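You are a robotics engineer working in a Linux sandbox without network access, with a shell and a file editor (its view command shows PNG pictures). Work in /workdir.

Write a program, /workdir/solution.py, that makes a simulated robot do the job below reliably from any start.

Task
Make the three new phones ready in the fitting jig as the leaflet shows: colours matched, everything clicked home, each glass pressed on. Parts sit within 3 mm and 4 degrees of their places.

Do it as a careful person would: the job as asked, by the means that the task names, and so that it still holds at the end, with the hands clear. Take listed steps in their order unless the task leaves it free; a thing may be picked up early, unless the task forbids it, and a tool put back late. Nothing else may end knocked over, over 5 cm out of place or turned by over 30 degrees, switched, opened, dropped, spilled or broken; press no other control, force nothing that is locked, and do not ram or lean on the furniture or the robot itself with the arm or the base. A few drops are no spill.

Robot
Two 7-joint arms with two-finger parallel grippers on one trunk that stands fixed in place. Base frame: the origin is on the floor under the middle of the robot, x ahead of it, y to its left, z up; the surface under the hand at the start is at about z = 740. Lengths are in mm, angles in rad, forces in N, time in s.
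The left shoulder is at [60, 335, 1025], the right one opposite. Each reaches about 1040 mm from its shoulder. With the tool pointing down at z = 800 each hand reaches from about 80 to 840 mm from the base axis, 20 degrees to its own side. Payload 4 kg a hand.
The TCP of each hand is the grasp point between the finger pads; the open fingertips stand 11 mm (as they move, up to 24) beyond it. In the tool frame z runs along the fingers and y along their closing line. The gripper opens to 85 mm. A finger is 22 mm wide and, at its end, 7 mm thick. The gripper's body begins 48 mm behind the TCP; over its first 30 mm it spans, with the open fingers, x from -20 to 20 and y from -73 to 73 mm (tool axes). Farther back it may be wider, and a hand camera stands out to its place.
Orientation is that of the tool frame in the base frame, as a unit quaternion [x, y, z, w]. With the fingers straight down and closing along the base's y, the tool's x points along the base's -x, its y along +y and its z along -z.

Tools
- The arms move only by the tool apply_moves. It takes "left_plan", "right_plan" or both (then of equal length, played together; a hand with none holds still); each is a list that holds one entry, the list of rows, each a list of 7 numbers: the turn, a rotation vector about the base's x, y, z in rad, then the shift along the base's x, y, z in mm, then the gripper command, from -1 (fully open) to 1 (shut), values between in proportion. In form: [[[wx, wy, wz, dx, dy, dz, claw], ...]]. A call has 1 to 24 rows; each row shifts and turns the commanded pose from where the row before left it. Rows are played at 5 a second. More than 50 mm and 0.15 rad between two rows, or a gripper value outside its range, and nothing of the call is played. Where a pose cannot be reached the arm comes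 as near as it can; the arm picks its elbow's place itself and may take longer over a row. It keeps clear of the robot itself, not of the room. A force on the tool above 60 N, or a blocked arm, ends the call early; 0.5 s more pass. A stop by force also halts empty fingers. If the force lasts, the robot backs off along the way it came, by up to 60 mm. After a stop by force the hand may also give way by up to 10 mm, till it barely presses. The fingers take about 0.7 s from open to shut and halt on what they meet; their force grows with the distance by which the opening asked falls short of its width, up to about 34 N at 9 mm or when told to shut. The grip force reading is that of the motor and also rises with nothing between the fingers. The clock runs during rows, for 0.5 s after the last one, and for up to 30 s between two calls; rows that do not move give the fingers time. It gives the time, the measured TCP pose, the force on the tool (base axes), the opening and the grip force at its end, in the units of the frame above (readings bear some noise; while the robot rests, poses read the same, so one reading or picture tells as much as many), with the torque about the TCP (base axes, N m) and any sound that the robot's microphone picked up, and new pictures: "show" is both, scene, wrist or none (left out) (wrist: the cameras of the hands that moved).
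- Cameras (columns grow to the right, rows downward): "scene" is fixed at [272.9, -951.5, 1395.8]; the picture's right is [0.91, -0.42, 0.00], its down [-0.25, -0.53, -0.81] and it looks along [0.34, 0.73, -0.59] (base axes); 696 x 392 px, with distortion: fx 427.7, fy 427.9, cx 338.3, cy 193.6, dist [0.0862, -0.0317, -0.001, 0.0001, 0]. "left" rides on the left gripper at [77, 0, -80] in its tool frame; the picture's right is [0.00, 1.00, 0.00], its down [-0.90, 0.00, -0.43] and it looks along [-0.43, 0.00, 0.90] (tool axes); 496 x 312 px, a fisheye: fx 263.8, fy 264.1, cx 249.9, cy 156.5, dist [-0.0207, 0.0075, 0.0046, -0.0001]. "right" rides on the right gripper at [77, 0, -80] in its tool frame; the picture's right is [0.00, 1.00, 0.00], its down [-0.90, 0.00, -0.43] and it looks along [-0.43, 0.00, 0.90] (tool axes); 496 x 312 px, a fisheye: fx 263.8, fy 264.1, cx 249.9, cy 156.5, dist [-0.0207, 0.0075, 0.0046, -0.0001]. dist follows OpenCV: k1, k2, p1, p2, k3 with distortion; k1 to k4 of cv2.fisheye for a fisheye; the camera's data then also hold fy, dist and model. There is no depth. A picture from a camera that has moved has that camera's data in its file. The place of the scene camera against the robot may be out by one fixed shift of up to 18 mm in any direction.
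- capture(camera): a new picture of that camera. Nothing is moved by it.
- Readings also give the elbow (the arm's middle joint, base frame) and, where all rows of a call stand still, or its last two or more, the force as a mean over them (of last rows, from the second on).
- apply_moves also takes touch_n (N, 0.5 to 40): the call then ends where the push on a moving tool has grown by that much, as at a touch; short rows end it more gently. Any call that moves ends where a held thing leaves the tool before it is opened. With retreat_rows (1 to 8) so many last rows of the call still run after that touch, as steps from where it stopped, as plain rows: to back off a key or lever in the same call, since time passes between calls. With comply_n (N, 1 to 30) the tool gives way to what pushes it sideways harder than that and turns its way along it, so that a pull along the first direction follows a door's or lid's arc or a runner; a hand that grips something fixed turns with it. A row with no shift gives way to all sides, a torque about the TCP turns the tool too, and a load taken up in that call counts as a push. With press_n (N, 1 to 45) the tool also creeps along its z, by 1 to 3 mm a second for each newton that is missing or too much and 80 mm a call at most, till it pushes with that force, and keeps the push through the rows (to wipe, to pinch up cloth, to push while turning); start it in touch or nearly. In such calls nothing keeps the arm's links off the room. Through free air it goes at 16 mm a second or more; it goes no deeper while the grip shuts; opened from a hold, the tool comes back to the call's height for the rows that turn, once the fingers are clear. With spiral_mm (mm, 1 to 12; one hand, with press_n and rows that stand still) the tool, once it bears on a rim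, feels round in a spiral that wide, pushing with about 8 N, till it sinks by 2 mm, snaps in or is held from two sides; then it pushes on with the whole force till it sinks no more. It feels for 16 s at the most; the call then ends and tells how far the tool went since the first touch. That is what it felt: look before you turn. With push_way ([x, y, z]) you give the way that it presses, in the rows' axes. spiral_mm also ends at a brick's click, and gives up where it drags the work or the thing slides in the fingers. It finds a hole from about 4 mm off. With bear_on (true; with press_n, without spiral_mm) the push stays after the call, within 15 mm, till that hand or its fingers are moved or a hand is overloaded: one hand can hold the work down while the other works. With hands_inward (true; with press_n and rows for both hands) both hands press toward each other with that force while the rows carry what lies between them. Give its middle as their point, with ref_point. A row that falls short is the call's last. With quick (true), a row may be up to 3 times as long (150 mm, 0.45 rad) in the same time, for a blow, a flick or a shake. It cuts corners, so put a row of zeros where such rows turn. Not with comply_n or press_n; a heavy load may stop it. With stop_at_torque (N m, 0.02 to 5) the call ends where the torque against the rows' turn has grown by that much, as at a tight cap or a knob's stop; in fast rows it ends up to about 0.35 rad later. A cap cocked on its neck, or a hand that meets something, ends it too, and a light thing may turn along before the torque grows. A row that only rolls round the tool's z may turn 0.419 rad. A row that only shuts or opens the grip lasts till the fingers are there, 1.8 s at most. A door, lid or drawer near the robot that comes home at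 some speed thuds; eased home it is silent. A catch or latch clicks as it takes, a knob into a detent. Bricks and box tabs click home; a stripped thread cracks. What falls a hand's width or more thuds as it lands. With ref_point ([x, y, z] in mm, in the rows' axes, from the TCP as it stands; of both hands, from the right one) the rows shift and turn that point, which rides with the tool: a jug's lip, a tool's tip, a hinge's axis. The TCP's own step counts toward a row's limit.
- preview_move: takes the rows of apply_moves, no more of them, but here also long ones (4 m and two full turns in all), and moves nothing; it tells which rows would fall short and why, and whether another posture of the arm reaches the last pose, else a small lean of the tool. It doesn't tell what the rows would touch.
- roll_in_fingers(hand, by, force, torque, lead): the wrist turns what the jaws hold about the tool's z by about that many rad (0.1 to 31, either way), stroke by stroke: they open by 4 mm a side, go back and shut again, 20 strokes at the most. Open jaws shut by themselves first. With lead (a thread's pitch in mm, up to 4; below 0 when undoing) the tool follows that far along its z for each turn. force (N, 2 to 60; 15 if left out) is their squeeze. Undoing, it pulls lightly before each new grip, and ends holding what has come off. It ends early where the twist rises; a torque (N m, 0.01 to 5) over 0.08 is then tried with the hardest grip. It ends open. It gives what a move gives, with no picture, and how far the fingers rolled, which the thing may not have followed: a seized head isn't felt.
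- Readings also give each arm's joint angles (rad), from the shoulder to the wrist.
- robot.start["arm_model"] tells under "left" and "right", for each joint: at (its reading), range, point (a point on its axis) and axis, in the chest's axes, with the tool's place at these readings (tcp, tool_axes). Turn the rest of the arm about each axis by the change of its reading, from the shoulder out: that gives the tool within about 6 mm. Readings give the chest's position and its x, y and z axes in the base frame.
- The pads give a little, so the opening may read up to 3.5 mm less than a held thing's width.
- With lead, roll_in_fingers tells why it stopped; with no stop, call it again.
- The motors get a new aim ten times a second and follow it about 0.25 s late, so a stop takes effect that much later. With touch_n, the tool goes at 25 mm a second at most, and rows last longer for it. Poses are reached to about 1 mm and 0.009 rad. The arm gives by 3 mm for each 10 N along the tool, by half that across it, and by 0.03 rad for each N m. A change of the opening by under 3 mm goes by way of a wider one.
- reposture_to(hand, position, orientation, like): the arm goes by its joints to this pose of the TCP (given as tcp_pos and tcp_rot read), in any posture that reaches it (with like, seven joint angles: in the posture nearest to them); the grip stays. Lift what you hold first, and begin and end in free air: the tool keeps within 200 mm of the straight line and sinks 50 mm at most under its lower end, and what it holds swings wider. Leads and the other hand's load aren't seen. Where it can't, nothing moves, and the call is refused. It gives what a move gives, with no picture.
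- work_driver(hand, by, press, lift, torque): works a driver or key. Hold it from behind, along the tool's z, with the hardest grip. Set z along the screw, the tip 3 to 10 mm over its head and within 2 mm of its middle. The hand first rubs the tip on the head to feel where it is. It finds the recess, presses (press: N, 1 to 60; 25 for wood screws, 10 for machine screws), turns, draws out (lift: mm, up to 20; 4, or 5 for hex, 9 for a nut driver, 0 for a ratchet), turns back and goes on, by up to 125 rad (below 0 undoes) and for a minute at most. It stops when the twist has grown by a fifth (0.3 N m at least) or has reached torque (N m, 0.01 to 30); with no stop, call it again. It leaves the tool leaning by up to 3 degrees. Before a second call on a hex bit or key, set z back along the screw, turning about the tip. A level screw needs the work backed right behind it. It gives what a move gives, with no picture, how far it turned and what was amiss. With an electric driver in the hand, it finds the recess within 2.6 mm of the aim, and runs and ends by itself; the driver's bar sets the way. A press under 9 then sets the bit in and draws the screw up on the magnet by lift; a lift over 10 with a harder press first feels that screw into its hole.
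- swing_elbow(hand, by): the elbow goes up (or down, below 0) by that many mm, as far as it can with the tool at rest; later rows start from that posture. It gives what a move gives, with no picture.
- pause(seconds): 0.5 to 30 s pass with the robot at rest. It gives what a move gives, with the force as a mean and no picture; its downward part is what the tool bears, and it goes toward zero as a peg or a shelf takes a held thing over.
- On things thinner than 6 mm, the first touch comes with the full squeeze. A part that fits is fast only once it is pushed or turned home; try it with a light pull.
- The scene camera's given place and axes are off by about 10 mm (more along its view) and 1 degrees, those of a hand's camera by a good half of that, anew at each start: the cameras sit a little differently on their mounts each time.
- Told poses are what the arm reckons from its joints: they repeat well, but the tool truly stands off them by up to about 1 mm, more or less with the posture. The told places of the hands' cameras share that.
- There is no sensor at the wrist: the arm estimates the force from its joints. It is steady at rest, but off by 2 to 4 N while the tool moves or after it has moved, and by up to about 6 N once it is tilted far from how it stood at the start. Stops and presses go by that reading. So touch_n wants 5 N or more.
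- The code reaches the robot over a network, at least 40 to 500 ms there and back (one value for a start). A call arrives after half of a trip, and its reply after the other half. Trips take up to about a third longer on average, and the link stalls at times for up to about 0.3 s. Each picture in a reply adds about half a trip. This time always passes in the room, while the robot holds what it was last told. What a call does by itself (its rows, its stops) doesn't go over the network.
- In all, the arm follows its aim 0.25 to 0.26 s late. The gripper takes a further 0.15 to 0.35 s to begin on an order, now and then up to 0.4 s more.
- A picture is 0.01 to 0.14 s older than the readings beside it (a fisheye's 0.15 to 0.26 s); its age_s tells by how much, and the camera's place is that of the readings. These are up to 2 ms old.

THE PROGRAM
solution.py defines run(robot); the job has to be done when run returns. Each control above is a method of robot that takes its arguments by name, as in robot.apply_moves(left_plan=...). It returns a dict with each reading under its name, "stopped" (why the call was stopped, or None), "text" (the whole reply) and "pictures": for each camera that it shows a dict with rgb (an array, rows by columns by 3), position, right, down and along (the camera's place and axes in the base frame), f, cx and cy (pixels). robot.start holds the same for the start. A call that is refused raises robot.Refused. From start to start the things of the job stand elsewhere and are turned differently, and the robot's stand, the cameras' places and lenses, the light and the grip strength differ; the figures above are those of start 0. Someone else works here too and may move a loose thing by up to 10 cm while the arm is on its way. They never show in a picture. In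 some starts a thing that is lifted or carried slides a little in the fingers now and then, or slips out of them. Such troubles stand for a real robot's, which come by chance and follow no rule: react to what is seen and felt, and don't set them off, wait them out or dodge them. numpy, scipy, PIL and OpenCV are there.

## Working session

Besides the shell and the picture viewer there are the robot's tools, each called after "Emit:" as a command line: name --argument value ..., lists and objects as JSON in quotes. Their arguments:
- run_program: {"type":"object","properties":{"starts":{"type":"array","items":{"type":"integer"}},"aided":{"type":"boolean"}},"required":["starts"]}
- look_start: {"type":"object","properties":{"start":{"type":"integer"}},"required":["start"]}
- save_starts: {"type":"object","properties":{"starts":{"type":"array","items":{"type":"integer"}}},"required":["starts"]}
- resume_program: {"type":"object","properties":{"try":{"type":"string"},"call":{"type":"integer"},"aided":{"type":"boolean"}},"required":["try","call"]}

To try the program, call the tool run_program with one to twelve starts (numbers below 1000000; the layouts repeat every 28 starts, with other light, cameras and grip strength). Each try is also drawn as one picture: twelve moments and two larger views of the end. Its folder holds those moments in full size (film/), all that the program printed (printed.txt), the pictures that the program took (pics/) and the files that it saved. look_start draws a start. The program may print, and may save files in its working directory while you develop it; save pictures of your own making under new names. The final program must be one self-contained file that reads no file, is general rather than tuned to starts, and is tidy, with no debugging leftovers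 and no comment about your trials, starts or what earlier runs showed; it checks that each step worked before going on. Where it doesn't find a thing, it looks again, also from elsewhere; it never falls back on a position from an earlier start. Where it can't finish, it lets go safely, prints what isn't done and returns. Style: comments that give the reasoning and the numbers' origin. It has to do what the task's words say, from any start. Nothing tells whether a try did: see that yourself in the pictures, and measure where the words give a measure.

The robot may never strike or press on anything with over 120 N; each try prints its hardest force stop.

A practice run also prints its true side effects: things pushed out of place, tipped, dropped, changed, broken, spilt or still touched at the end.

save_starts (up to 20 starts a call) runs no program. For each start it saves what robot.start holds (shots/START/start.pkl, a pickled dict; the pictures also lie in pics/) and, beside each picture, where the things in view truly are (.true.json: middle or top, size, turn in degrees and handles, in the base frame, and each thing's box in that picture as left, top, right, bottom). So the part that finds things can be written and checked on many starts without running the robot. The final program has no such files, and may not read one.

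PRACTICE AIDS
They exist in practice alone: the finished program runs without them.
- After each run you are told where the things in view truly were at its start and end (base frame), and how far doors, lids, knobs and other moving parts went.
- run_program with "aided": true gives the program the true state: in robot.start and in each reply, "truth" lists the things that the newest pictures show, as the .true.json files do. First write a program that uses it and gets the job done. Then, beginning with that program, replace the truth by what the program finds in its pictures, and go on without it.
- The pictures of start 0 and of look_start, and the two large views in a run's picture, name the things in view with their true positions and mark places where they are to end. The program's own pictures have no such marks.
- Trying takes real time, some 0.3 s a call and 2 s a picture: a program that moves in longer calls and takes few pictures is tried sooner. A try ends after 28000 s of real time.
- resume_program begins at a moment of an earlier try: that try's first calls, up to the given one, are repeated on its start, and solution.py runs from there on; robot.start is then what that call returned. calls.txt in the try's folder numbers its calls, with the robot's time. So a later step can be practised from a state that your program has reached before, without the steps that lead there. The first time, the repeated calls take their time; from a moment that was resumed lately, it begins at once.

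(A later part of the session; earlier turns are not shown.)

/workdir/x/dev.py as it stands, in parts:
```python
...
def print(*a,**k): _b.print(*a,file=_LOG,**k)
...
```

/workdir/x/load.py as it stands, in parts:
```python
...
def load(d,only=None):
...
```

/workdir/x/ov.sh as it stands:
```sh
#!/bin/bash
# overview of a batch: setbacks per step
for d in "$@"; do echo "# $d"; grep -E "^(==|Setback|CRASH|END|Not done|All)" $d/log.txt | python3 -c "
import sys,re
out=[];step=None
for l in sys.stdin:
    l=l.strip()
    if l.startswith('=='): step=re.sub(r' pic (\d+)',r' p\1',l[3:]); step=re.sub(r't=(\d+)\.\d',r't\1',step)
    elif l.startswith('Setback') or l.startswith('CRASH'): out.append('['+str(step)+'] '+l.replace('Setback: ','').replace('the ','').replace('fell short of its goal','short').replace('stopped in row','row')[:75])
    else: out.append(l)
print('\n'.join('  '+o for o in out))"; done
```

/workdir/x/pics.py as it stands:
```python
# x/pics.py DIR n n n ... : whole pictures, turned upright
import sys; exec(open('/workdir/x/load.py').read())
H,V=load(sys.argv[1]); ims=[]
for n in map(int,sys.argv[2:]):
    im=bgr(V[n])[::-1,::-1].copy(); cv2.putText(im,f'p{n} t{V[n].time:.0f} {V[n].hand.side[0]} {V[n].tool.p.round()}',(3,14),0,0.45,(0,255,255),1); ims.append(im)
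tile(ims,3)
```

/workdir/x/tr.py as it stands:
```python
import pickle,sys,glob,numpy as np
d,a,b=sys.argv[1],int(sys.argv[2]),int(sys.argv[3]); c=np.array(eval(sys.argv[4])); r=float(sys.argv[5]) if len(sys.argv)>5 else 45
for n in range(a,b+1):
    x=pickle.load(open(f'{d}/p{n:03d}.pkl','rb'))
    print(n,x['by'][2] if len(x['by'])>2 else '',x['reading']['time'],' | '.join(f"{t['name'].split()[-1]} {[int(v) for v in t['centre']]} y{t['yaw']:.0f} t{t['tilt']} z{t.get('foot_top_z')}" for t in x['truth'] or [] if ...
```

View /workdir/v/m.png

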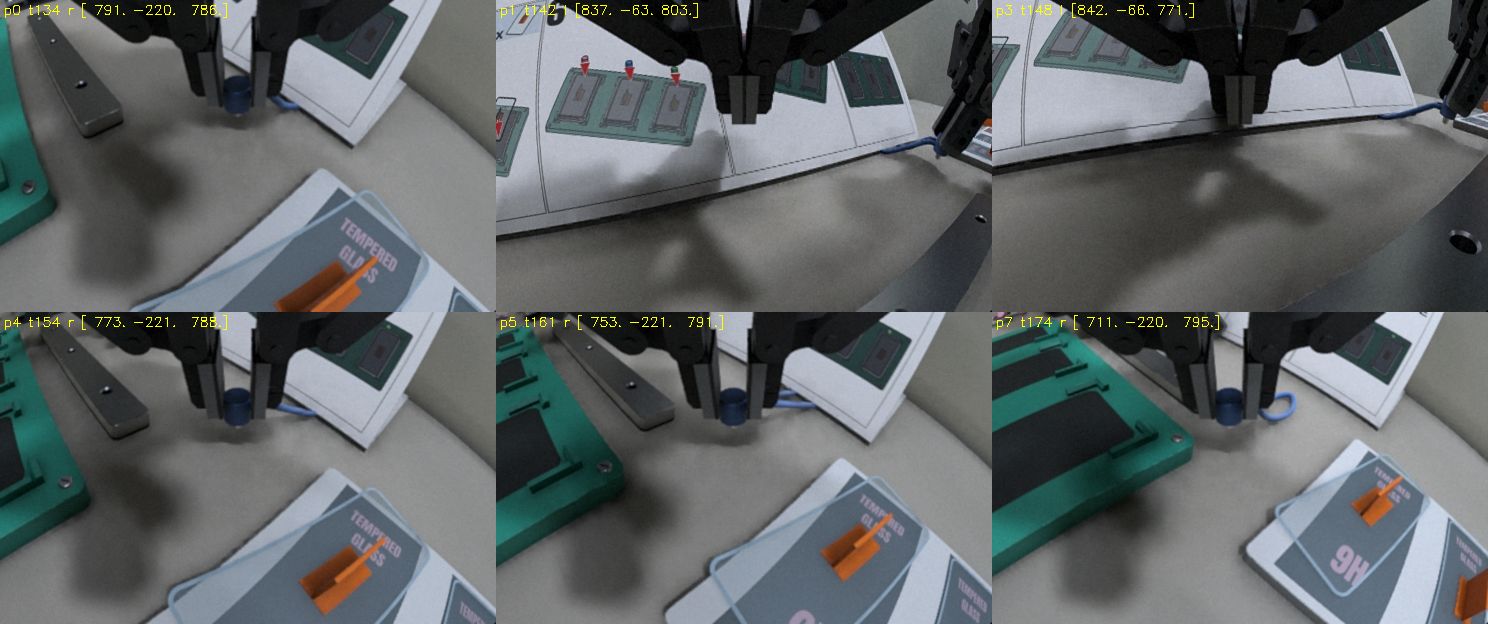

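```bash
cd /workdir; python3 x/tr.py runs/022_start75 7 7 "(720,-219)" 20; awk '/== phone -> pink/,/== bumper -> pink/' runs/021_start73/log.txt | cut -c1-170 | grep -v "stops so far" | grep -vE "touch err|press |release|>>"
```

```text
7 _run_code 174.3 button [720, -219, 768] y-83 t14 z[756.0, 780.0]
== phone -> pink t=896.5 pic 86
   p86 find True phone [712.6 235.1 751. ] y0.0 t0.0 | true-est [-0.6 -0.1 -0.2] yaw 0 tilt 0
   took left w57.4 pitch 0 tool yaw 0 phone [712.6 235.3 751. ] y-0.1 t0.0 | true-est [-0.6 -0.3 -0.2] yaw 0 tilt 0
   p88 in hand [-0.5  0.5  0. ] [-0.  -0.1 -3.5] | true-est [-1.1 -0.3  0.3] yaw 0 tilt 1
   p89 misfit 0.8 goal [572.7  35.1 753.5] y-0.0 t0.0 phone [572.   35.7 753.5] y0.2 t0.0 | true-est [-1.  -0.7  0.3] yaw 0 tilt 0
== phone -> blue t=933.0 pic 90
   p90 find True phone [ 480.1 -427.7  740. ] y-158.0 t0.0 | true-est [ 90.9 462.7  13.8] yaw 0 tilt 0
Setback: the phone has moved.
== phone -> blue t=955.6 pic 92
   p92 find False phone [ 480.1 -427.7  740. ] y-158.0 t0.0 | true-est [ 90.9 462.7  13.8] yaw 0 tilt 0
   p93 find True phone [ 479.2 -429.2  740. ] y22.0 t0.0 | true-est [ 91.8 464.2  13.8] yaw 0 tilt 0
Setback: the fingers missed the phone.
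== phone -> blue t=993.8 pic 95
   p95 find True phone [ 439.4 -342.2  740. ] y-157.9 t0.0 | true-est [131.6 377.2  13.8] yaw 0 tilt 0
Setback: the fingers missed the phone.
== phone -> blue t=1021.5 pic 97
   p97 find False phone [ 439.  -347.4  744.2] y-158.0 t0.8 | true-est [131.9 382.4   9.6] yaw 0 tilt 0
   p98 find False phone [ 439.  -347.4  744.2] y-158.0 t0.8 | true-est [131.9 382.4   9.6] yaw 0 tilt 0
   p99 find False phone [ 439.  -347.4  744.2] y-158.0 t0.8 | true-est [131.9 382.4   9.6] yaw 0 tilt 0
Setback: the phone is not where it was.
== phone -> blue t=1044.5 pic 100
   p100 find True phone [712.4 323.3 751. ] y-0.3 t0.0 | true-est [-0.4 -0.3 -0.1] yaw 0 tilt 0
   took left w57.0 pitch 0 tool yaw 180 phone [712.4 323.2 751. ] y-0.1 t0.0 | true-est [-0.4 -0.2 -0.2] yaw 0 tilt 0
   p102 in hand [-0.4  0.1 -0. ] [ 0.  -0.2 -0.8] | true-est [-0.5  0.  -0.5] yaw 0 tilt 0
   p103 misfit 1.0 goal [572.6 -64.9 753.5] y-0.0 t0.0 phone [571.6 -64.3 753.5] y-0.5 t0.0 | true-est [-0.6 -0.7  0.3] yaw 0 tilt 0
== phone -> green t=1080.8 pic 104
   p114 find False phone [537.   36.  753.5] y179.9 t0.0 | true-est [34.  -1.   0.3] yaw 0 tilt 0
   p115 find False phone [537.   36.  753.5] y179.9 t0.0 | true-est [34.  -1.   0.3] yaw 0 tilt 0
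   p116 find True phone [542.9  36.2 753.5] y0.2 t0.0 | true-est [28.1 -1.2  0.3] yaw 0 tilt 0
Setback: the phone has moved.
== phone -> green t=1169.5 pic 118
   p118 find True phone [559.   36.  753.5] y-179.6 t0.0 | true-est [12.  -1.   0.3] yaw 0 tilt 0
Setback: the phone has moved.
== phone -> green t=1187.0 pic 120
   p120 find False phone [559.   36.  753.5] y-179.6 t0.0 | true-est [12.  -1.   0.3] yaw 0 tilt 0
   p121 find False phone [559.   36.  753.5] y-179.6 t0.0 | true-est [12.  -1.   0.3] yaw 0 tilt 0
   p122 find True phone [544.3  36.1 753.5] y0.4 t0.0 | true-est [26.7 -1.1  0.3] yaw 0 tilt 0
Setback: the phone has moved.
== phone -> green t=1216.3 pic 124
   p124 find True phone [559.1  36.  753.5] y-179.4 t0.0 | true-est [11.9 -1.   0.3] yaw 0 tilt 0
Setback: the phone has moved.
== phone -> green t=1233.3 pic 126
   p126 find False phone [559.1  36.  753.5] y-179.4 t0.0 | true-est [11.9 -1.   0.3] yaw 0 tilt 0
   p127 find False phone [559.1  36.  753.5] y-179.4 t0.0 | true-est [11.9 -1.   0.3] yaw 0 tilt 0
   p128 find True phone [705.  148.2 752.7] y-2.1 t5.8 | true-est [ 7.4 -1.4 -1.9] yaw 0 tilt 0
Setback: the phone has moved.
== phone -> green t=1267.9 pic 130
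   p130 find True phone [712.5 147.2 751. ] y-0.1 t0.0 | true-est [-0.5 -0.2 -0.1] yaw 0 tilt 0
   took left w57.4 pitch 4 tool yaw -0 phone [712.7 147.5 751. ] y-0.1 t0.0 | true-est [-0.7 -0.5 -0.2] yaw 0 tilt 0
   p132 in hand [-0.1  0.5  0. ] [-0.  -0.1  4.6] | true-est [-0.8 -0.8 -0.6] yaw 0 tilt 0
   p133 misfit 0.8 goal [ 572.5 -164.9  753.5] y-0.0 t0.0 phone [ 572.1 -164.2  753.5] y-0.1 t0.0 | true-est [-1.1 -0.8  0.3] yaw 0 tilt 0
== bumper -> pink t=1297.9 pic 134
```

```bash
cd /workdir; python3 x/pics.py runs/021_start73 86 90 91 92 94 96 97 104 105
```

```text
(no output)
```

View /workdir/v/m.png

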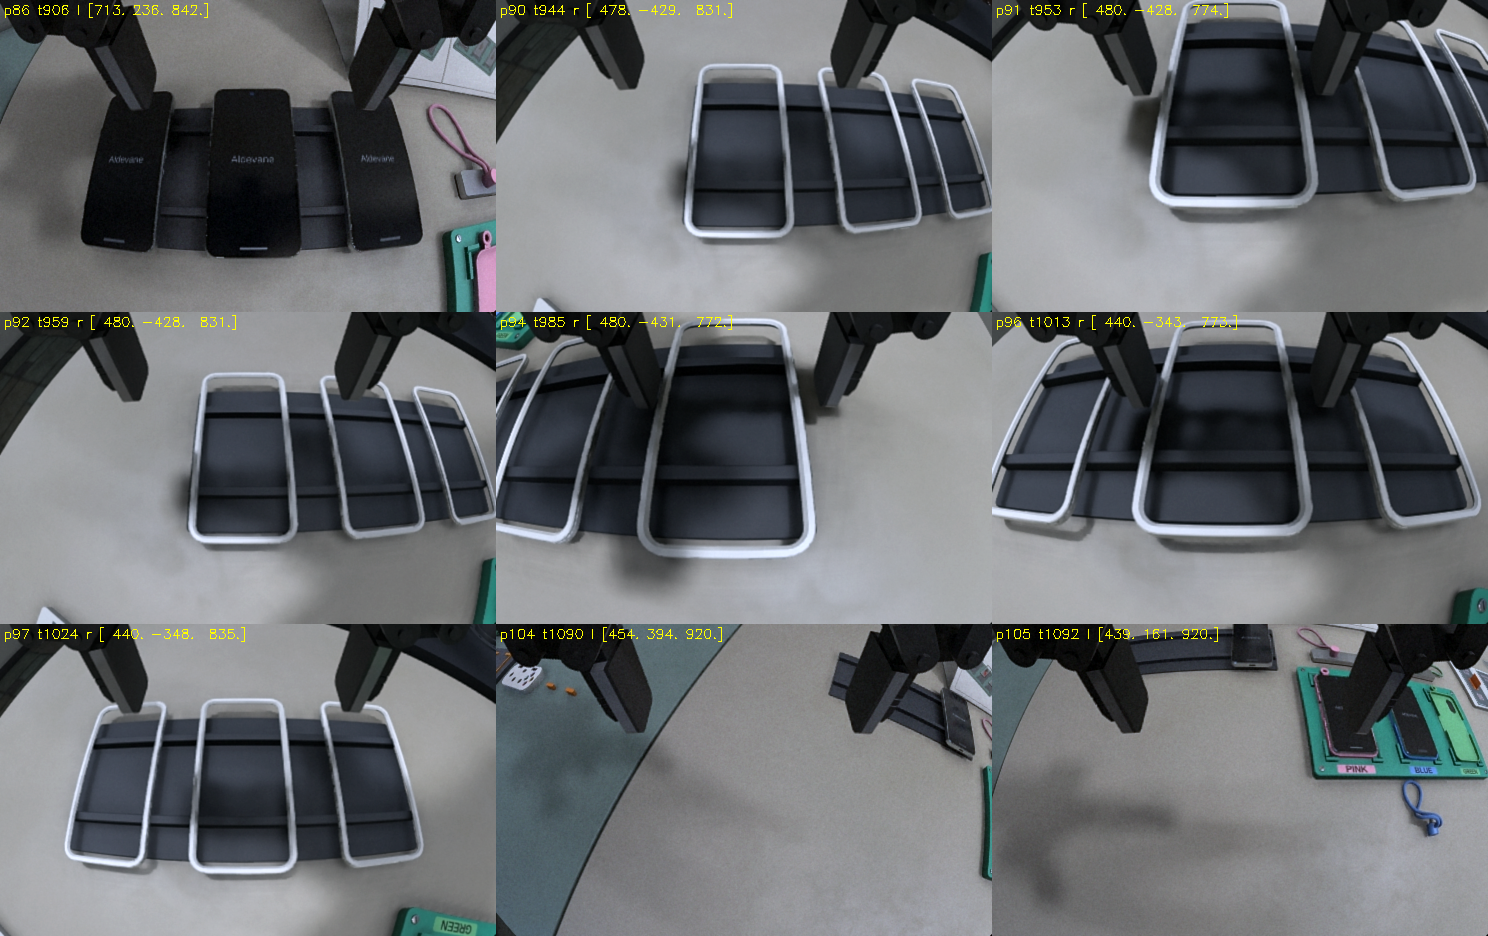

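```bash
cd /workdir; x/ov.sh runs/021_start72 | cut -c1-130; awk '/== bumper -> pink/,/== glass -> pink/' runs/021_start72/log.txt | cut -c1-170 | grep -v "stops so far" | grep -vE "touch err|press " | head -50; cat t12.py
```

```text
# runs/021_start72
  [park blue t95 p24] left hand short (row 7 (left hand): held thing left tool; commanded pose is
  [phone -> green t750 p81] no hand can take phone to its bay in one go.
  [bumper -> pink t847 p89] right hand short (row 10 (right hand): held thing left tool; commanded pose
  [bumper -> pink t876 p91] bumper has moved.
  [bumper -> pink t901 p93] fingers missed bumper.
  [bumper -> pink t918 p95] fingers missed bumper.
  [bumper -> pink t936 p97] fingers missed bumper.
  [bumper -> pink t953 p99] fingers missed bumper.
  [bumper -> pink t972 p101] fingers missed bumper.
  [bumper -> pink t989 p103] fingers missed bumper.
  [bumper -> blue t1008 p105] fingers missed bumper.
  [bumper -> blue t1026 p107] bumper has moved.
  [bumper -> green t1099 p113] bumper has moved.
  [bumper -> green t1123 p115] fingers missed bumper.
  [bumper -> green t1153 p117] fingers missed bumper.
  [bumper -> green t1182 p119] fingers missed bumper.
  [bumper -> green t1220 p121] fingers missed bumper.
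  [bumper -> green t1245 p123] fingers missed bumper.
  [bumper -> green t1268 p125] bumper did not click home.
  Not done: the bumper in the pink bay.
  Not done: the glass in the pink bay.
  END t 1764.5 pics 164 wall 3045 cpu 206
== bumper -> pink t=847.9 pic 89
   p89 find True bumper [ 507.  -345.5  751. ] y-8.6 t0.0 | true-est [1.  0.5 0.5] yaw -9 tilt 0
   took right w61.5 pitch 0 tool yaw -189 bumper [ 506.8 -345.5  751. ] y-8.7 t0.0 | true-est [1.2 0.5 0.5] yaw -9 tilt 0
      >> r t 873.1 [ 530.5 -277.6  825.3] ['stopped in row 10 (right hand): the held thing left the tool; the commanded pose is now the measured one']
Setback: the right hand fell short of its goal (stopped in row 10 (right hand): the held thing left the tool; the commanded pose is now the measured one).
   release [ 530.4 -277.5  806.6] y-150.1 t0.3 F [-0.5, 2.2, 0.8] w55.2 joints 3
== bumper -> pink t=876.7 pic 91
   p91 find True bumper [ 525.  -281.7  751. ] y23.2 t0.0 | true-est [2.  0.7 5.5] yaw 23 tilt 5
Setback: the bumper has moved.
== bumper -> pink t=901.0 pic 93
   p93 find True bumper [ 527.5 -281.3  757.6] y22.5 t5.2 | true-est [-0.3  0.4 -1.1] yaw 23 tilt 5
Setback: the fingers missed the bumper.
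== bumper -> pink t=918.9 pic 95
   p95 find True bumper [ 528.8 -283.5  756.9] y22.4 t4.9 | true-est [ 0.4  0.5 -0.4] yaw 23 tilt 6
Setback: the fingers missed the bumper.
== bumper -> pink t=936.3 pic 97
   p97 find True bumper [ 531.5 -287.7  751. ] y23.8 t0.0 | true-est [ 0.5 -0.3  5.5] yaw 24 tilt 13
Setback: the fingers missed the bumper.
== bumper -> pink t=953.8 pic 99
   p99 find True bumper [ 532.9 -287.6  753.7] y22.8 t19.1 | true-est [-0.2  0.4  2.9] yaw 22 tilt 24
Setback: the fingers missed the bumper.
== bumper -> pink t=972.3 pic 101
   p101 find True bumper [ 532.7 -287.9  756.1] y22.3 t13.8 | true-est [0.1 0.5 0.5] yaw 22 tilt 18
Setback: the fingers missed the bumper.
== bumper -> pink t=989.8 pic 103
   p103 find True bumper [ 534.4 -290.3  754. ] y23.6 t18.7 | true-est [ 0.2 -0.   1.6] yaw 23 tilt 22
Setback: the fingers missed the bumper.
== bumper -> blue t=1008.1 pic 105
   p105 find True bumper [ 534.7 -290.1  755.4] y23.6 t13.5 | true-est [0.1 0.7 0.1] yaw 23 tilt 17
Setback: the fingers missed the bumper.
== bumper -> blue t=1026.8 pic 107
   p107 find True bumper [ 504.7 -449.3  736.1] y-10.7 t12.2 | true-est [-9.9  9.8 15.4] yaw -10 tilt 0
Setback: the bumper has moved.
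== bumper -> blue t=1057.8 pic 109
   p109 find True bumper [ 494.4 -451.   751. ] y-8.8 t0.0 | true-est [0.6 1.  0.5] yaw -9 tilt 0
   took right w61.5 pitch 0 tool yaw -189 bumper [ 494.4 -450.3  751. ] y-8.8 t0.0 | true-est [0.6 0.3 0.5] yaw -9 tilt 0
   p111 in hand [-0.2 -0.7  0. ] [ 0.  -0.1  3.6] | true-est [-0.2  1.   0.6] yaw 180 tilt 1
      >> r t 1095.8 [ 621.5 -115.2  777.7] ['heard: snap', 'TOUCH']
   release [ 621.2 -115.9  759. ] y0.1 t0.4 F [1.1, 2.4, -0.2] w61.5 joints 4
   p112 misfit 0.8 goal [ 621.4 -115.7  759. ] y0.0 t0.0 bumper [ 621.1 -116.3  759. ] y-0.1 t0.0 | true-est [-0.1  1.3  0.5] yaw 180 tilt 0
== bumper -> green t=1099.1 pic 113
   p113 find True bumper [ 476.8 -536.2  737.1] y-10.1 t10.3 | true-est [ 3.1  8.7 14.4] yaw -10 tilt 0
Setback: the bumper has moved.
== bumper -> green t=1123.8 pic 115
   p115 find True bumper [ 479.  -534.9  740. ] y-10.0 t0.0 | true-est [ 1.  -0.1  5.5] yaw -10 tilt 10
Setback: the fingers missed the bumper.
== bumper -> green t=1153.4 pic 117
   p117 find True bumper [ 478.7 -536.8  740. ] y-10.5 t0.0 | true-est [ 1.3 -0.2  5.5] yaw -10 tilt 10
Setback: the fingers missed the bumper.
== bumper -> green t=1182.4 pic 119
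# regression of Part.fit / settle on all close pictures with truth
exec(open('x/load.py').read())
KIND={'compact case':[Case(c) for c in COLOURS],'compact phone':[Phone()],'front bumper':[Bumper()],'screen glass':[Glass()]}
rng=np.random.default_rng(1)
def true_pose(t,part):
    P=Pose.level(*t['centre'][:2],t['centre'][2]-part.size[2]/2,np.radians(t['yaw']+90))
    return P.varied([-7.5*isinstance(part,Case),0,0,0,0,0])
def cases(dirs,kinds):
    for d in dirs:
        H,V=load(d)
        for v in V:
            by=v.by[1] if v.by[0]=='_look2' else v.by[0]
            if isinstance(v.tag,tuple) and v.tag[0] in KIND: c=np.array(v.tag[1]); names=[v.tag[0]]; by='set%d'%v.tag[2]
            elif by in('look_for','take_part','lies_at'): c=v.tool.p; names=KIND
            else: continue
            ts=[t for t in v.truth if t['name'] in names and flat_distance(t['centre'],c)<42]
            if not ts: continue
            t=max(ts,key=lambda t:t['foot_top_z'][1]-0.05*flat_distance(t['centre'],c))
            if t['name'] not in kinds: continue
            part=max(KIND[t['name']],key=lambda p:v.chart(p.feature,np.array([t['centre']],float))[0][0])
            yield d,v,by,t,part
if __name__=='__main__':
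    kinds=[k for k in KIND if any(a in k for a in sys.argv[1].split(','))]
    rows={}; t0=time.time()
    for d,v,by,t,part in cases(RUNS+sorted(glob.glob('runs/016_*')),kinds):
        P=true_pose(t,part); r=P.varied([*rng.normal(0,1.5,2),rng.normal(0,2),0,0,rng.normal(0,35)])
        pose,s=part.fit(r,v); e=pose.place([0,0,part.size[2]/2])-P.place([0,0,part.size[2]/2]); dy=np.degrees(wrap(2*(pose.yaw-P.yaw))/2)
        key=(t['name'][-6:],by,'jig' if flat_distance(P.p*[1,0,0],v.hand.jig.p*[1,0,0])<8 and abs(P.p[1]-v.hand.jig.p[1])<110 else '','tilt' if t['tilt']>1 else '')
        rows.setdefault(key,[]).append([s,*e,dy])
        if s<0.55 or abs(e[:2]).max()>2.3 or abs(e[2])>2.3 or abs(dy)>2 or abs(np.degrees(pose.tilt)-t['tilt'])>4.5: print(d[-11:],v.n,key,'s %.2f'%s,e,'dy %.1f'%dy,'tilt %.0f/%d'%(np.degrees(pose.tilt),t['tilt']),t['foot_top_z'])
    np.set_printoptions(precision=2)
    for k,a in sorted(rows.items()): a=np.array(a); print(k,len(a),'med',np.median(a,0),'sd',a.std(0))
    print('%.0fs'%(time.time()-t0))
```

```bash
cd /workdir; python3 x/pics.py runs/021_start72 91 93 94 99 100 106 108 115 116; python3 x/tr.py runs/021_start72 107 109 "(490,-490)" 70;python3 x/tr.py runs/021_start72 113 116 "(490,-490)" 70
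```

```text
107 take_part 1030.2 bumper [495, -439, 754] y-100 t0 z[751.0, 756.0] | bumper [480, -527, 754] y-100 t0 z[751.0, 756.0] | rest [495, -439, 745] y-100 t0 z[740.0, 751.0]
108 g 1054.8 bumper [496, -450, 754] y-99 t0 z[751.0, 756.0] | bumper [480, -527, 754] y-100 t0 z[751.0, 756.0] | rest [495, -439, 745] y-100 t0 z[740.0, 751.0]
109 take_part 1061.4 bumper [495, -450, 754] y-99 t0 z[751.0, 756.0] | bumper [480, -527, 754] y-100 t0 z[751.0, 756.0] | rest [495, -439, 745] y-100 t0 z[740.0, 751.0]
113 take_part 1108.7 bumper [480, -527, 754] y-100 t0 z[751.0, 756.0] | rest [495, -439, 745] y-100 t0 z[740.0, 751.0]
114 g 1120.3 bumper [480, -534, 752] y-100 t3 z[748.0, 756.0] | rest [495, -439, 745] y-100 t0 z[740.0, 751.0]
115 take_part 1127.3 bumper [480, -535, 748] y-100 t10 z[740.0, 756.0] | rest [495, -439, 745] y-100 t0 z[740.0, 751.0]
116 g 1144.5 bumper [480, -535, 748] y-100 t10 z[740.0, 756.0] | rest [495, -439, 745] y-100 t0 z[740.0, 751.0]
```

View /workdir/v/m.png

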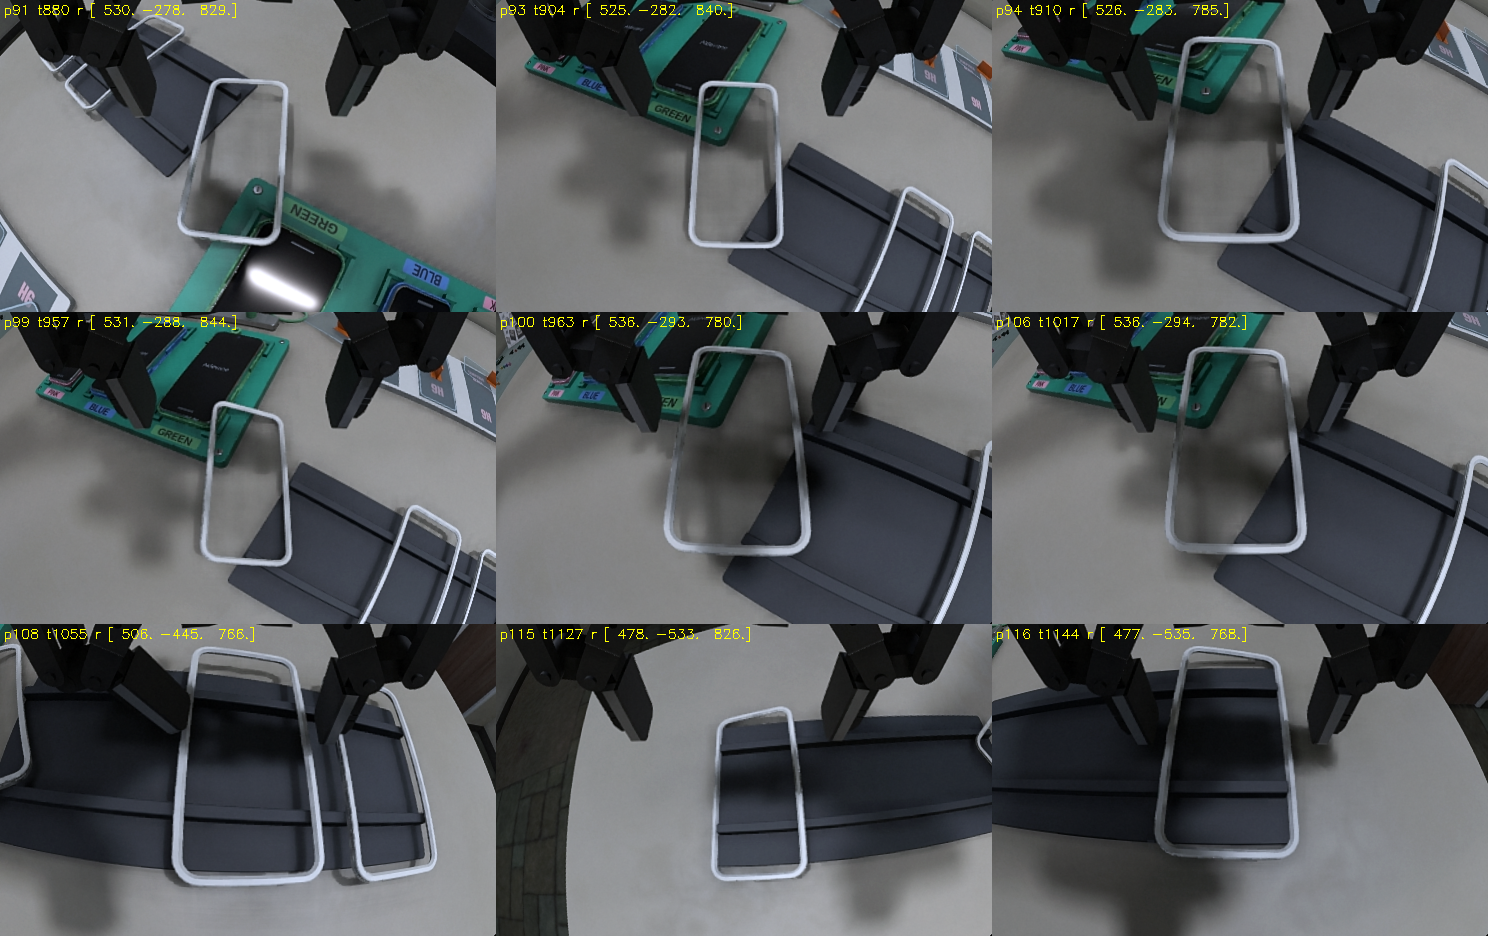

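```bash
cd /workdir; awk '/== pin pink/,0' runs/021_start62/log.txt | cut -c1-170 | grep -v "stops so far" | head -48; grep -n "heard" runs/021_start62/log.txt | cut -c1-120 | tail -8
```

```text
== pin pink t=806.8 pic 104
   p104 button score 0.62 near [693.5  75.2] [693.5  75.3 760. ] y-44.4 t18.3| true-est [-0.  -1.6 -1.2] yaw -12 tilt 21
   plan left pick 11 put 7 goal [644.5  97.2 766. ] y0.0 t0.0
   took w14.4
      >> l t 841.9 [647.3  97.2 797.4] ['TOUCH']
      >> l t 848.2 [649.1  97.3 797.5] ['TOUCH']
      >> l t 855.2 [645.1  97.4 791.5] ['heard: snap', 'TOUCH']
   hole at [-2.1  0.   1.5]
   release [642.5  97.4 767.5] y-0.1 t0.3 F [1.9, 0.9, 2.2] w14.1 joints 7
   p108 button score 0.62 near [642.5  97.4] [643.5  97.4 766.2] y-0.0 t3.3| true-est [-0.6 -0.4 -0.2] yaw 36 tilt 0
== pin blue t=869.0 pic 111
   p111 button score 0.58 near [696.8 -14.1] [751.4   0.  749.2] y-9.3 t54.3| true-est [-0.4 -0.6  0.5] yaw -6 tilt 51
   p114 button score 0.57 near [751.4   0. ] [753.   -0.7 746.2] y-7.8 t52.9| true-est [-2.2  0.1  3.6] yaw -6 tilt 51
   plan left pick 11 put 49 goal [645.2  -2.8 766.4] y-45.1 t3.4
   took w13.7
      >> l t 917.7 [638.6 -11.4 792. ] ['TOUCH']
      >> l t 924.0 [639.5 -10.1 787.3] ['heard: snap', 'TOUCH']
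   hole at [ 1.1  2.  -0.9]
   release [646.3  -0.7 765.5] y-45.1 t3.4 F [0.8, 1.5, 1.2] w13.7 joints 8
   p118 button score 0.56 near [646.3  -0.7] [644.8  -2.9 766. ] y-30.0 t2.4| true-est [ 0.2 -0.  -0. ] yaw -25 tilt 0
== pin green t=939.4 pic 121
      >> r t 953.8 [ 724.1 -168.5  817. ] ['heard: pop']
   p121 button score 0.59 near [ 696.3 -100.9] [694.3 -98.5 757.5] y-15.1 t4.0| true-est [-1.5 -0.6 -0.6] yaw -7 tilt 0
   plan right pick 4 put 7 goal [ 645.5 -103.2  766. ] y0.0 t0.0
   took w14.1
      >> r t 980.9 [ 648.4 -103.1  789.7] ['heard: snap', 'TOUCH']
   hole at [ 0.3  0.3 -0.3]
      press 13.0 {} moved [-0.4 -0.3 -0.1] F [0.3, -1.5, 6.0]
   release [ 645.4 -103.2  765.6] y-0.5 t0.1 F [0.3, -1.5, 6.0] w13.7 joints 8
   p125 button score 0.56 near [ 645.4 -103.2] [ 645.4 -102.9  766.4] y15.0 t4.5| true-est [-1.6 -0.2 -0.4] yaw 8 tilt 0
      press 15.0 {} moved [-0.1  0.  -0.1] F [0.3, 0.7, 6.5]
   pushed [ 649.5 -103.2  773. ] joints 8
Setback: the green strap's button did not click home.
== pin green t=1015.2 pic 128
   p128 button score 0.55 near [ 645.4 -102.9] [ 645.  -103.5  766.2] y15.1 t3.9| true-est [-1.2  0.6 -0.3] yaw 8 tilt 0
   plan right pick 5 put 7 goal [ 645.5 -103.2  766. ] y0.0 t0.0
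   took w13.7
      >> r t 1040.6 [ 648.8 -103.   810.2] ['heard: pop']
      >> r t 1044.5 [ 647.8 -103.2  799.5] ['TOUCH']
      >> r t 1050.5 [ 649.8 -103.   799.5] ['TOUCH']
      >> r t 1056.5 [ 645.9 -103.6  799.2] ['TOUCH']
      >> r t 1062.6 [ 648.8 -104.9  798.4] ['TOUCH']
      >> r t 1068.7 [ 647.8 -100.9  798.6] ['TOUCH']
      >> r t 1075.8 [ 652.3 -102.6  793.1] ['TOUCH']
   hole at [4.2 0.4 3.1]
      press 13.0 {} moved [-1.3 -0.9 -2.9] F [1.3, 1.0, 6.0]
   release [ 648.4 -103.8  766.2] y0.3 t0.3 F [1.3, 1.0, 6.0] w13.7 joints 7
   p132 button score 0.57 near [ 648.4 -103.8] [ 651.6 -104.5  767.8] y-15.3 t8.9| true-est [-3.1  0.4  1.2] yaw -3 tilt 5
193:      >> r t 1040.6 [ 648.8 -103.   810.2] ['heard: pop']
214:      >> r t 1154.9 [ 644.4 -102.1  789.7] ['heard: snap']
225:      >> r t 1219.2 [ 647.8 -103.1  792.2] ['heard: pop', 'TOUCH']
227:      >> r t 1220.8 [ 647.6 -103.2  791. ] ['heard: snap']
238:      >> r t 1279.4 [ 646.5 -104.   804.8] ['heard: pop']
240:      >> r t 1286.7 [ 648.  -102.4  790.3] ['heard: snap', 'TOUCH']
251:      >> r t 1338.7 [ 647.6 -103.5  803.6] ['heard: pop']
253:      >> r t 1345.9 [ 648.2 -103.2  789.9] ['heard: snap', 'TOUCH']
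```

```bash
cd /workdir; python3 x/pics.py runs/021_start62 104 111 118 120 121 122 123 125 127; python3 x/tr.py runs/021_start62 118 126 "(650,-3)" 25; python3 x/tr.py runs/021_start62 118 126 "(572,-15)" 25 | cut -c1-250;  grep -E "^==|button score" runs/021_start62/log.txt | head -9 | cut -c1-150
```

```text
118 locate_button 936.5 button [644, -3, 763] y-115 t0 z[753.0, 773.0]
119 locate_button 938.0 button [644, -3, 763] y-115 t0 z[753.0, 773.0]
120 locate_button 939.4 button [645, -3, 763] y-115 t0 z[753.0, 773.0]
121 locate_button 952.1 button [645, -3, 763] y-115 t0 z[753.0, 773.0]
122 locate_button 953.8 button [646, -4, 764] y-115 t1 z[754.0, 775.0]
123 locate_button 955.2 button [646, -3, 764] y-88 t2 z[754.0, 775.0]
124 g 967.2 button [646, -3, 764] y-90 t3 z[754.0, 775.0]
125 locate_button 995.6 button [646, -3, 764] y-89 t2 z[754.0, 775.0]
126 locate_button 997.3 button [646, -3, 764] y-89 t2 z[754.0, 775.0]
118 locate_button 936.5 case [579, -15, 755] y-91 t0 z[752.0, 759.0] | glass [573, -15, 771] y89 t0 z[762.0, 781.0] | phone [572, -15, 758] y-91 t0 z[754.0, 762.0] | bumper [572, -15, 762] y89 t0 z[759.0, 764.0]
119 locate_button 938.0 case [579, -15, 755] y-91 t0 z[752.0, 759.0] | glass [573, -15, 771] y89 t0 z[762.0, 781.0] | phone [572, -15, 758] y-91 t0 z[754.0, 762.0] | bumper [572, -15, 762] y89 t0 z[759.0, 764.0]
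120 locate_button 939.4 case [580, -15, 755] y-90 t0 z[752.0, 759.0] | glass [574, -15, 771] y89 t0 z[762.0, 781.0] | phone [573, -15, 758] y-91 t0 z[754.0, 762.0] | bumper [573, -15, 762] y89 t0 z[759.0, 764.0]
121 locate_button 952.1 case [581, -15, 755] y-91 t0 z[752.0, 759.0] | glass [574, -15, 771] y89 t0 z[762.0, 781.0] | phone [573, -15, 758] y-91 t0 z[754.0, 762.0] | bumper [573, -15, 762] y89 t0 z[759.0, 764.0]
122 locate_button 953.8 case [580, -15, 755] y-91 t0 z[752.0, 759.0] | glass [574, -15, 771] y89 t0 z[762.0, 781.0] | phone [573, -15, 758] y-91 t0 z[754.0, 762.0] | bumper [573, -15, 762] y89 t0 z[759.0, 764.0]
123 locate_button 955.2 case [580, -15, 755] y-90 t0 z[752.0, 759.0] | glass [574, -15, 771] y89 t0 z[762.0, 781.0] | phone [573, -15, 758] y-91 t0 z[754.0, 762.0] | bumper [573, -15, 762] y89 t0 z[759.0, 764.0]
124 g 967.2 case [580, -15, 755] y-90 t0 z[752.0, 759.0] | glass [574, -15, 771] y89 t0 z[762.0, 781.0] | phone [573, -15, 758] y-91 t0 z[754.0, 762.0] | bumper [573, -15, 762] y89 t0 z[759.0, 764.0]
125 locate_button 995.6 case [580, -15, 755] y-90 t0 z[752.0, 759.0] | glass [574, -15, 771] y89 t0 z[762.0, 781.0] | phone [573, -15, 758] y-91 t0 z[754.0, 762.0] | bumper [573, -15, 762] y89 t0 z[759.0, 764.0]
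126 locate_button 997.3 case [580, -15, 755] y-90 t0 z[752.0, 759.0] | glass [574, -15, 771] y89 t0 z[762.0, 781.0] | phone [573, -15, 758] y-91 t0 z[754.0, 762.0] | bumper [573, -15, 762] y89 t0 z[759.0, 764.0]
== park blue t=71.9 pic 24
   p24 button score 0.61 near [760.  -69.5] [755.5 -70.5 753.2] y-14.4 t12.0| true-est [-1.8  0.1 -0.3] yaw -22 tilt 12
   p28 button score 0.60 near [695.9 -15. ] [696.8 -14.1 756.6] y-15.0 t3.2| true-est [-1.9 -0.9  0.4] yaw -12 tilt 1
== park pink t=162.8 pic 31
   p31 button score 0.46 near [ 757.  -135.5] [ 744.5 -136.1  746.2] y83.4 t91.9| true-est [-1.5  0.2  0.7] yaw -2 tilt 90
   p35 button score 0.50 near [420.5  60.1] [447.9  73.8 748. ] y-168.2 t90.1| true-est [-0.4 -0.7 -1. ] yaw 103 tilt 90
   p39 button score 0.45 near [696.5  67.9] [704.5  60.4 758.3] y176.9 t91.8| true-est [ 0.1 -0.4 -1.4] yaw 84 tilt 90
   p43 button score 0.59 near [695.8  71.6] [693.5  75.2 759.4] y-44.4 t17.5| true-est [-0.  -1.4 -0.5] yaw -12 tilt 21
== park green t=309.6 pic 46
```

View /workdir/v/m.png

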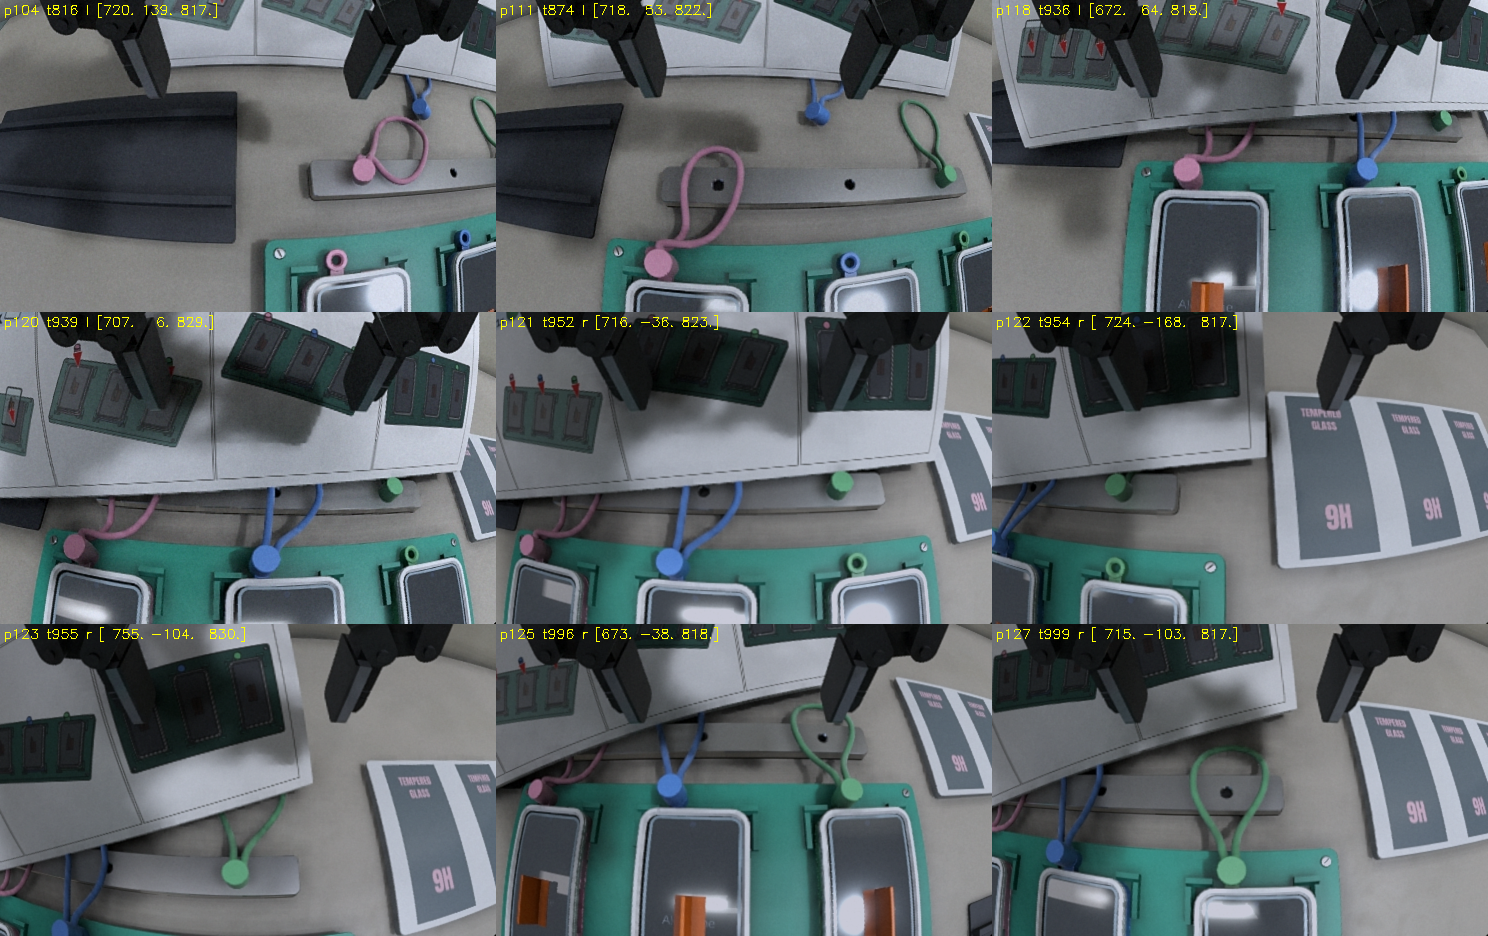

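```bash
cd /workdir; cat > x/jumps.py <<'E'
# things that turn up at a new place although the present or previous step was about another kind
import pickle,sys,glob,re,numpy as np
for d in sys.argv[1:]:
    steps=[(int(m[2]),m[1]) for m in re.finditer(r'^== (.*?) t=.* pic (\d+)',open(d+'/log.txt').read(),re.M)]
    known={}; out=[]
    for n,f in enumerate(sorted(glob.glob(d+'/p[0-9]*.pkl'))):
        x=pickle.load(open(f,'rb')); cur=[s for k,s in steps if k<=n][-1:] or ['survey']
        for t in x['truth'] or []:
            nm=t['name'].split()[-1]
            if nm=='strap': continue
            c=np.array(t['centre']); K=known.setdefault(nm,[])
            dist=min([np.linalg.norm(c-k) for k in K] or [1e9])
            if dist>6:
                mine=nm in cur[0] or (nm=='button' and cur[0][:3] in('pin','par'))
                near=np.linalg.norm(c[:2]-np.array(x['reading'][x['side']+'_tcp_pos'])[:2])<45 and x['by'][2] not in('take_part','look_for','locate_button')
                if K and n>23 and (not mine or (x['by'][1]=='look_for' and 'take_part'==x['by'][2])): out.append(f"p{n}[{cur[0]}] {nm} {c.astype(int).tolist()} d{dist:.0f}")
                K.append(c)
    print(d[-7:],' ; '.join(out)[:900])
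E
python3 x/jumps.py runs/021_start{59,60,61,62,64,66,68,72,73,74}
```

```text
start59 
start60 
start61 p106[glass -> blue] glass [868, -408, 749] d53
start62 p67[phone -> pink] button [751, -3, 748] d17 ; p132[pin green] case [577, -109, 758] d7 ; p132[pin green] glass [570, -110, 774] d7 ; p132[pin green] phone [569, -109, 760] d7 ; p132[pin green] bumper [569, -109, 764] d7
start64 
start66 p69[phone -> green] phone [440, -1, 744] d17
start68 
start72 p85[phone -> green] phone [439, 0, 744] d16 ; p91[bumper -> pink] bumper [527, -281, 759] d67 ; p97[bumper -> pink] bumper [532, -288, 759] d9 ; p107[bumper -> blue] bumper [536, -293, 757] d7 ; p121[bumper -> green] bumper [479, -540, 748] d7 ; p133[glass -> blue] bumper [530, -329, 748] d28
start73 
start74 p113[bumper -> green] bumper [559, -314, 754] d12
```

```bash
cd /workdir; python3 x/tr.py runs/021_start62 58 68 "(720,-10)" 45 | cut -c1-200; grep -E "^==" runs/021_start62/log.txt | sed -n 3,9p; awk '/== park green/,/== phone -> blue/' runs/021_start62/log.txt | cut -c1-160 | grep -vE "touch err|press |release|>>" | tail -22; grep -B3 -A8 "p104 find" runs/021_start61/log.txt | cut -c1-160
```

```text
58 g 408.4 button [738, -14, 748] y-123 t51 z[734.0, 762.0]
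59 click_part 416.9 button [738, -14, 748] y-123 t51 z[734.0, 762.0] | holder [694, -14, 745] y-90 t0 z[740.0, 750.0]
60 seat_part 427.5 button [738, -14, 748] y-123 t51 z[734.0, 762.0] | holder [694, -14, 745] y-90 t0 z[740.0, 750.0]
61 take_part 435.7 button [738, -14, 748] y-123 t51 z[734.0, 762.0]
62 g 438.7 button [738, -14, 748] y-123 t51 z[734.0, 762.0]
63 click_part 448.2 button [738, -14, 748] y-123 t51 z[734.0, 762.0] | holder [694, -14, 745] y-90 t0 z[740.0, 750.0]
64 seat_part 458.7 button [738, -14, 748] y-123 t51 z[734.0, 762.0] | holder [694, -14, 745] y-90 t0 z[740.0, 750.0]
65 take_part 463.3 button [738, -14, 748] y-123 t51 z[734.0, 762.0]
66 g 466.3 button [738, -14, 748] y-123 t51 z[734.0, 762.0]
67 click_part 474.8 button [751, -3, 748] y-96 t51 z[735.0, 760.0]
68 seat_part 485.9 button [751, -3, 748] y-96 t51 z[735.0, 760.0]
== park green t=309.6 pic 46
== pink case -> pink t=364.0 pic 53
== blue case -> blue t=392.8 pic 57
== green case -> green t=427.5 pic 61
== phone -> pink t=458.7 pic 65
== phone -> blue t=485.9 pic 69
== phone -> green t=513.0 pic 73
   p50 button score 0.61 near [ 694.8 -100.1] [ 696.3 -100.9  757.6] y-15.0 t4.8| true-est [-2.5  1.  -0.6] yaw -10 tilt 0
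== pink case -> pink t=364.0 pic 53
   p53 find True pink case [434.3 192.1 740. ] y5.1 t0.0 | true-est [-1.8 -0.8 -0.5] yaw 5 tilt 0
   took right w61.9 pitch 0 tool yaw 6 pink case [433.3 191.8 739.3] y5.5 t1.2 | true-est [-0.8 -0.5  0.4] yaw 5 tilt 0
   p55 in hand [-0.7  0.1 -0. ] [ 0.  -0.   1.4] | true-est [-1.2 -0.9  0.8] yaw -1 tilt 1
   p56 misfit 2.2 goal [573.5  85.  752. ] y-0.2 t0.0 pink case [575.7  84.8 752. ] y-0.5 t0.0 | true-est [-3.2  0.2 -0.5] yaw 0 tilt 0
== blue case -> blue t=392.8 pic 57
   p57 find True blue case [507.  416.7 740. ] y9.6 t0.0 | true-est [-0.4  0.  -0.5] yaw 10 tilt 0
   took left w61.6 pitch 0 tool yaw 190 blue case [506.7 417.1 740. ] y9.8 t0.0 | true-est [-0.1 -0.4 -0.5] yaw 10 tilt 0
   p59 in hand [-0.4  0.3  0. ] [ 0.  -0.  -4.6] | true-est [ 0.1 -0.9 -0.3] yaw 0 tilt 1
   p60 misfit 0.9 goal [572.  -14.8 752. ] y0.0 t0.0 blue case [571.1 -14.6 752. ] y-0.1 t0.0 | true-est [-0.6 -0.4 -0.5] yaw 0 tilt 0
== green case -> green t=427.5 pic 61
   p61 find True green case [428.4 306.1 740. ] y11.5 t0.0 | true-est [ 0.2 -0.6 -0.5] yaw 11 tilt 0
   took left w61.9 pitch 4 tool yaw 12 green case [429.4 306.5 740. ] y11.8 t0.0 | true-est [-0.8 -1.1 -0.5] yaw 11 tilt 0
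   p63 in hand [-0.5  0.2 -2.2] [ 0.  43.9 -1.4] | true-est [-0.4 -0.   2.5] yaw 0 tilt 0
   p64 misfit 3.9 goal [ 572.1 -114.8  752. ] y0.0 t0.0 green case [ 573.3 -113.7  749.4] y-0.1 t1.5 | true-est [-2.9 -1.2  2.3] yaw 0 tilt 0
== phone -> pink t=458.7 pic 65
   p65 find True phone [708.9 188.5 751. ] y-0.3 t0.0 | true-est [ 0.1  0.5 -0.1] yaw 0 tilt 0
   took left w57.2 pitch 0 tool yaw -0 phone [709.  189.1 751. ] y-0.3 t0.0 | true-est [-0.  -0.1 -0.2] yaw 0 tilt 0
   p67 in hand [-0.1  0.3 -0. ] [ 0.   0.1 -5.2] | true-est [-0.1  0.2 -0.6] yaw 0 tilt 1
   p68 misfit 0.6 goal [572.   85.2 753.5] y0.0 t0.0 phone [571.7  85.2 753.5] y-0.5 t0.0 | true-est [-0.7 -0.2  0.3] yaw 0 tilt 0
== phone -> blue t=485.9 pic 69
   pushed [621.9  85.1 762.5] joints 6
   p103 misfit 0.5 goal [621.4  85.3 761.8] y0.1 t0.0 glass [621.6  85.4 761.8] y179.7 t0.0 | true-est [ 0.4  0.6 -0.3] yaw 180 tilt 0
== glass -> blue t=834.5 pic 104
   p104 find True glass [ 843.6 -360.6  743.9] y107.1 t0.0 | true-est [ 1.4 -0.4  0.6] yaw -72 tilt 6
Setback: the fingers missed the glass.
== glass -> blue t=857.6 pic 106
   p106 find True glass [ 867.6 -407.8  740. ] y104.0 t0.0 | true-est [ 0.4 -0.2 -0.5] yaw -76 tilt 0
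   took right w2.0 pitch 16 tool yaw -78 glass [ 867.4 -408.9  740. ] y104.3 t0.0 | true-est [ 0.6  0.9 -0.5] yaw -76 tilt 0
   p108 in hand [-1.4 -0.6 -4.9] [-0.   2.4 -1. ] | true-est [-0.2 -0.1 -0.7] yaw 0 tilt 1
      >> r t 887.8 [618.  -13.7 797.2] ['TOUCH']
   touch err [1.3 0.3 0.4] rot [4.5 1.4 6.6] F [1.4, -0.8, 0.6]
   release [623.3 -14.1 762.2] y0.6 t0.3 F [1.4, -0.8, 0.6] w2.0 joints 6
```

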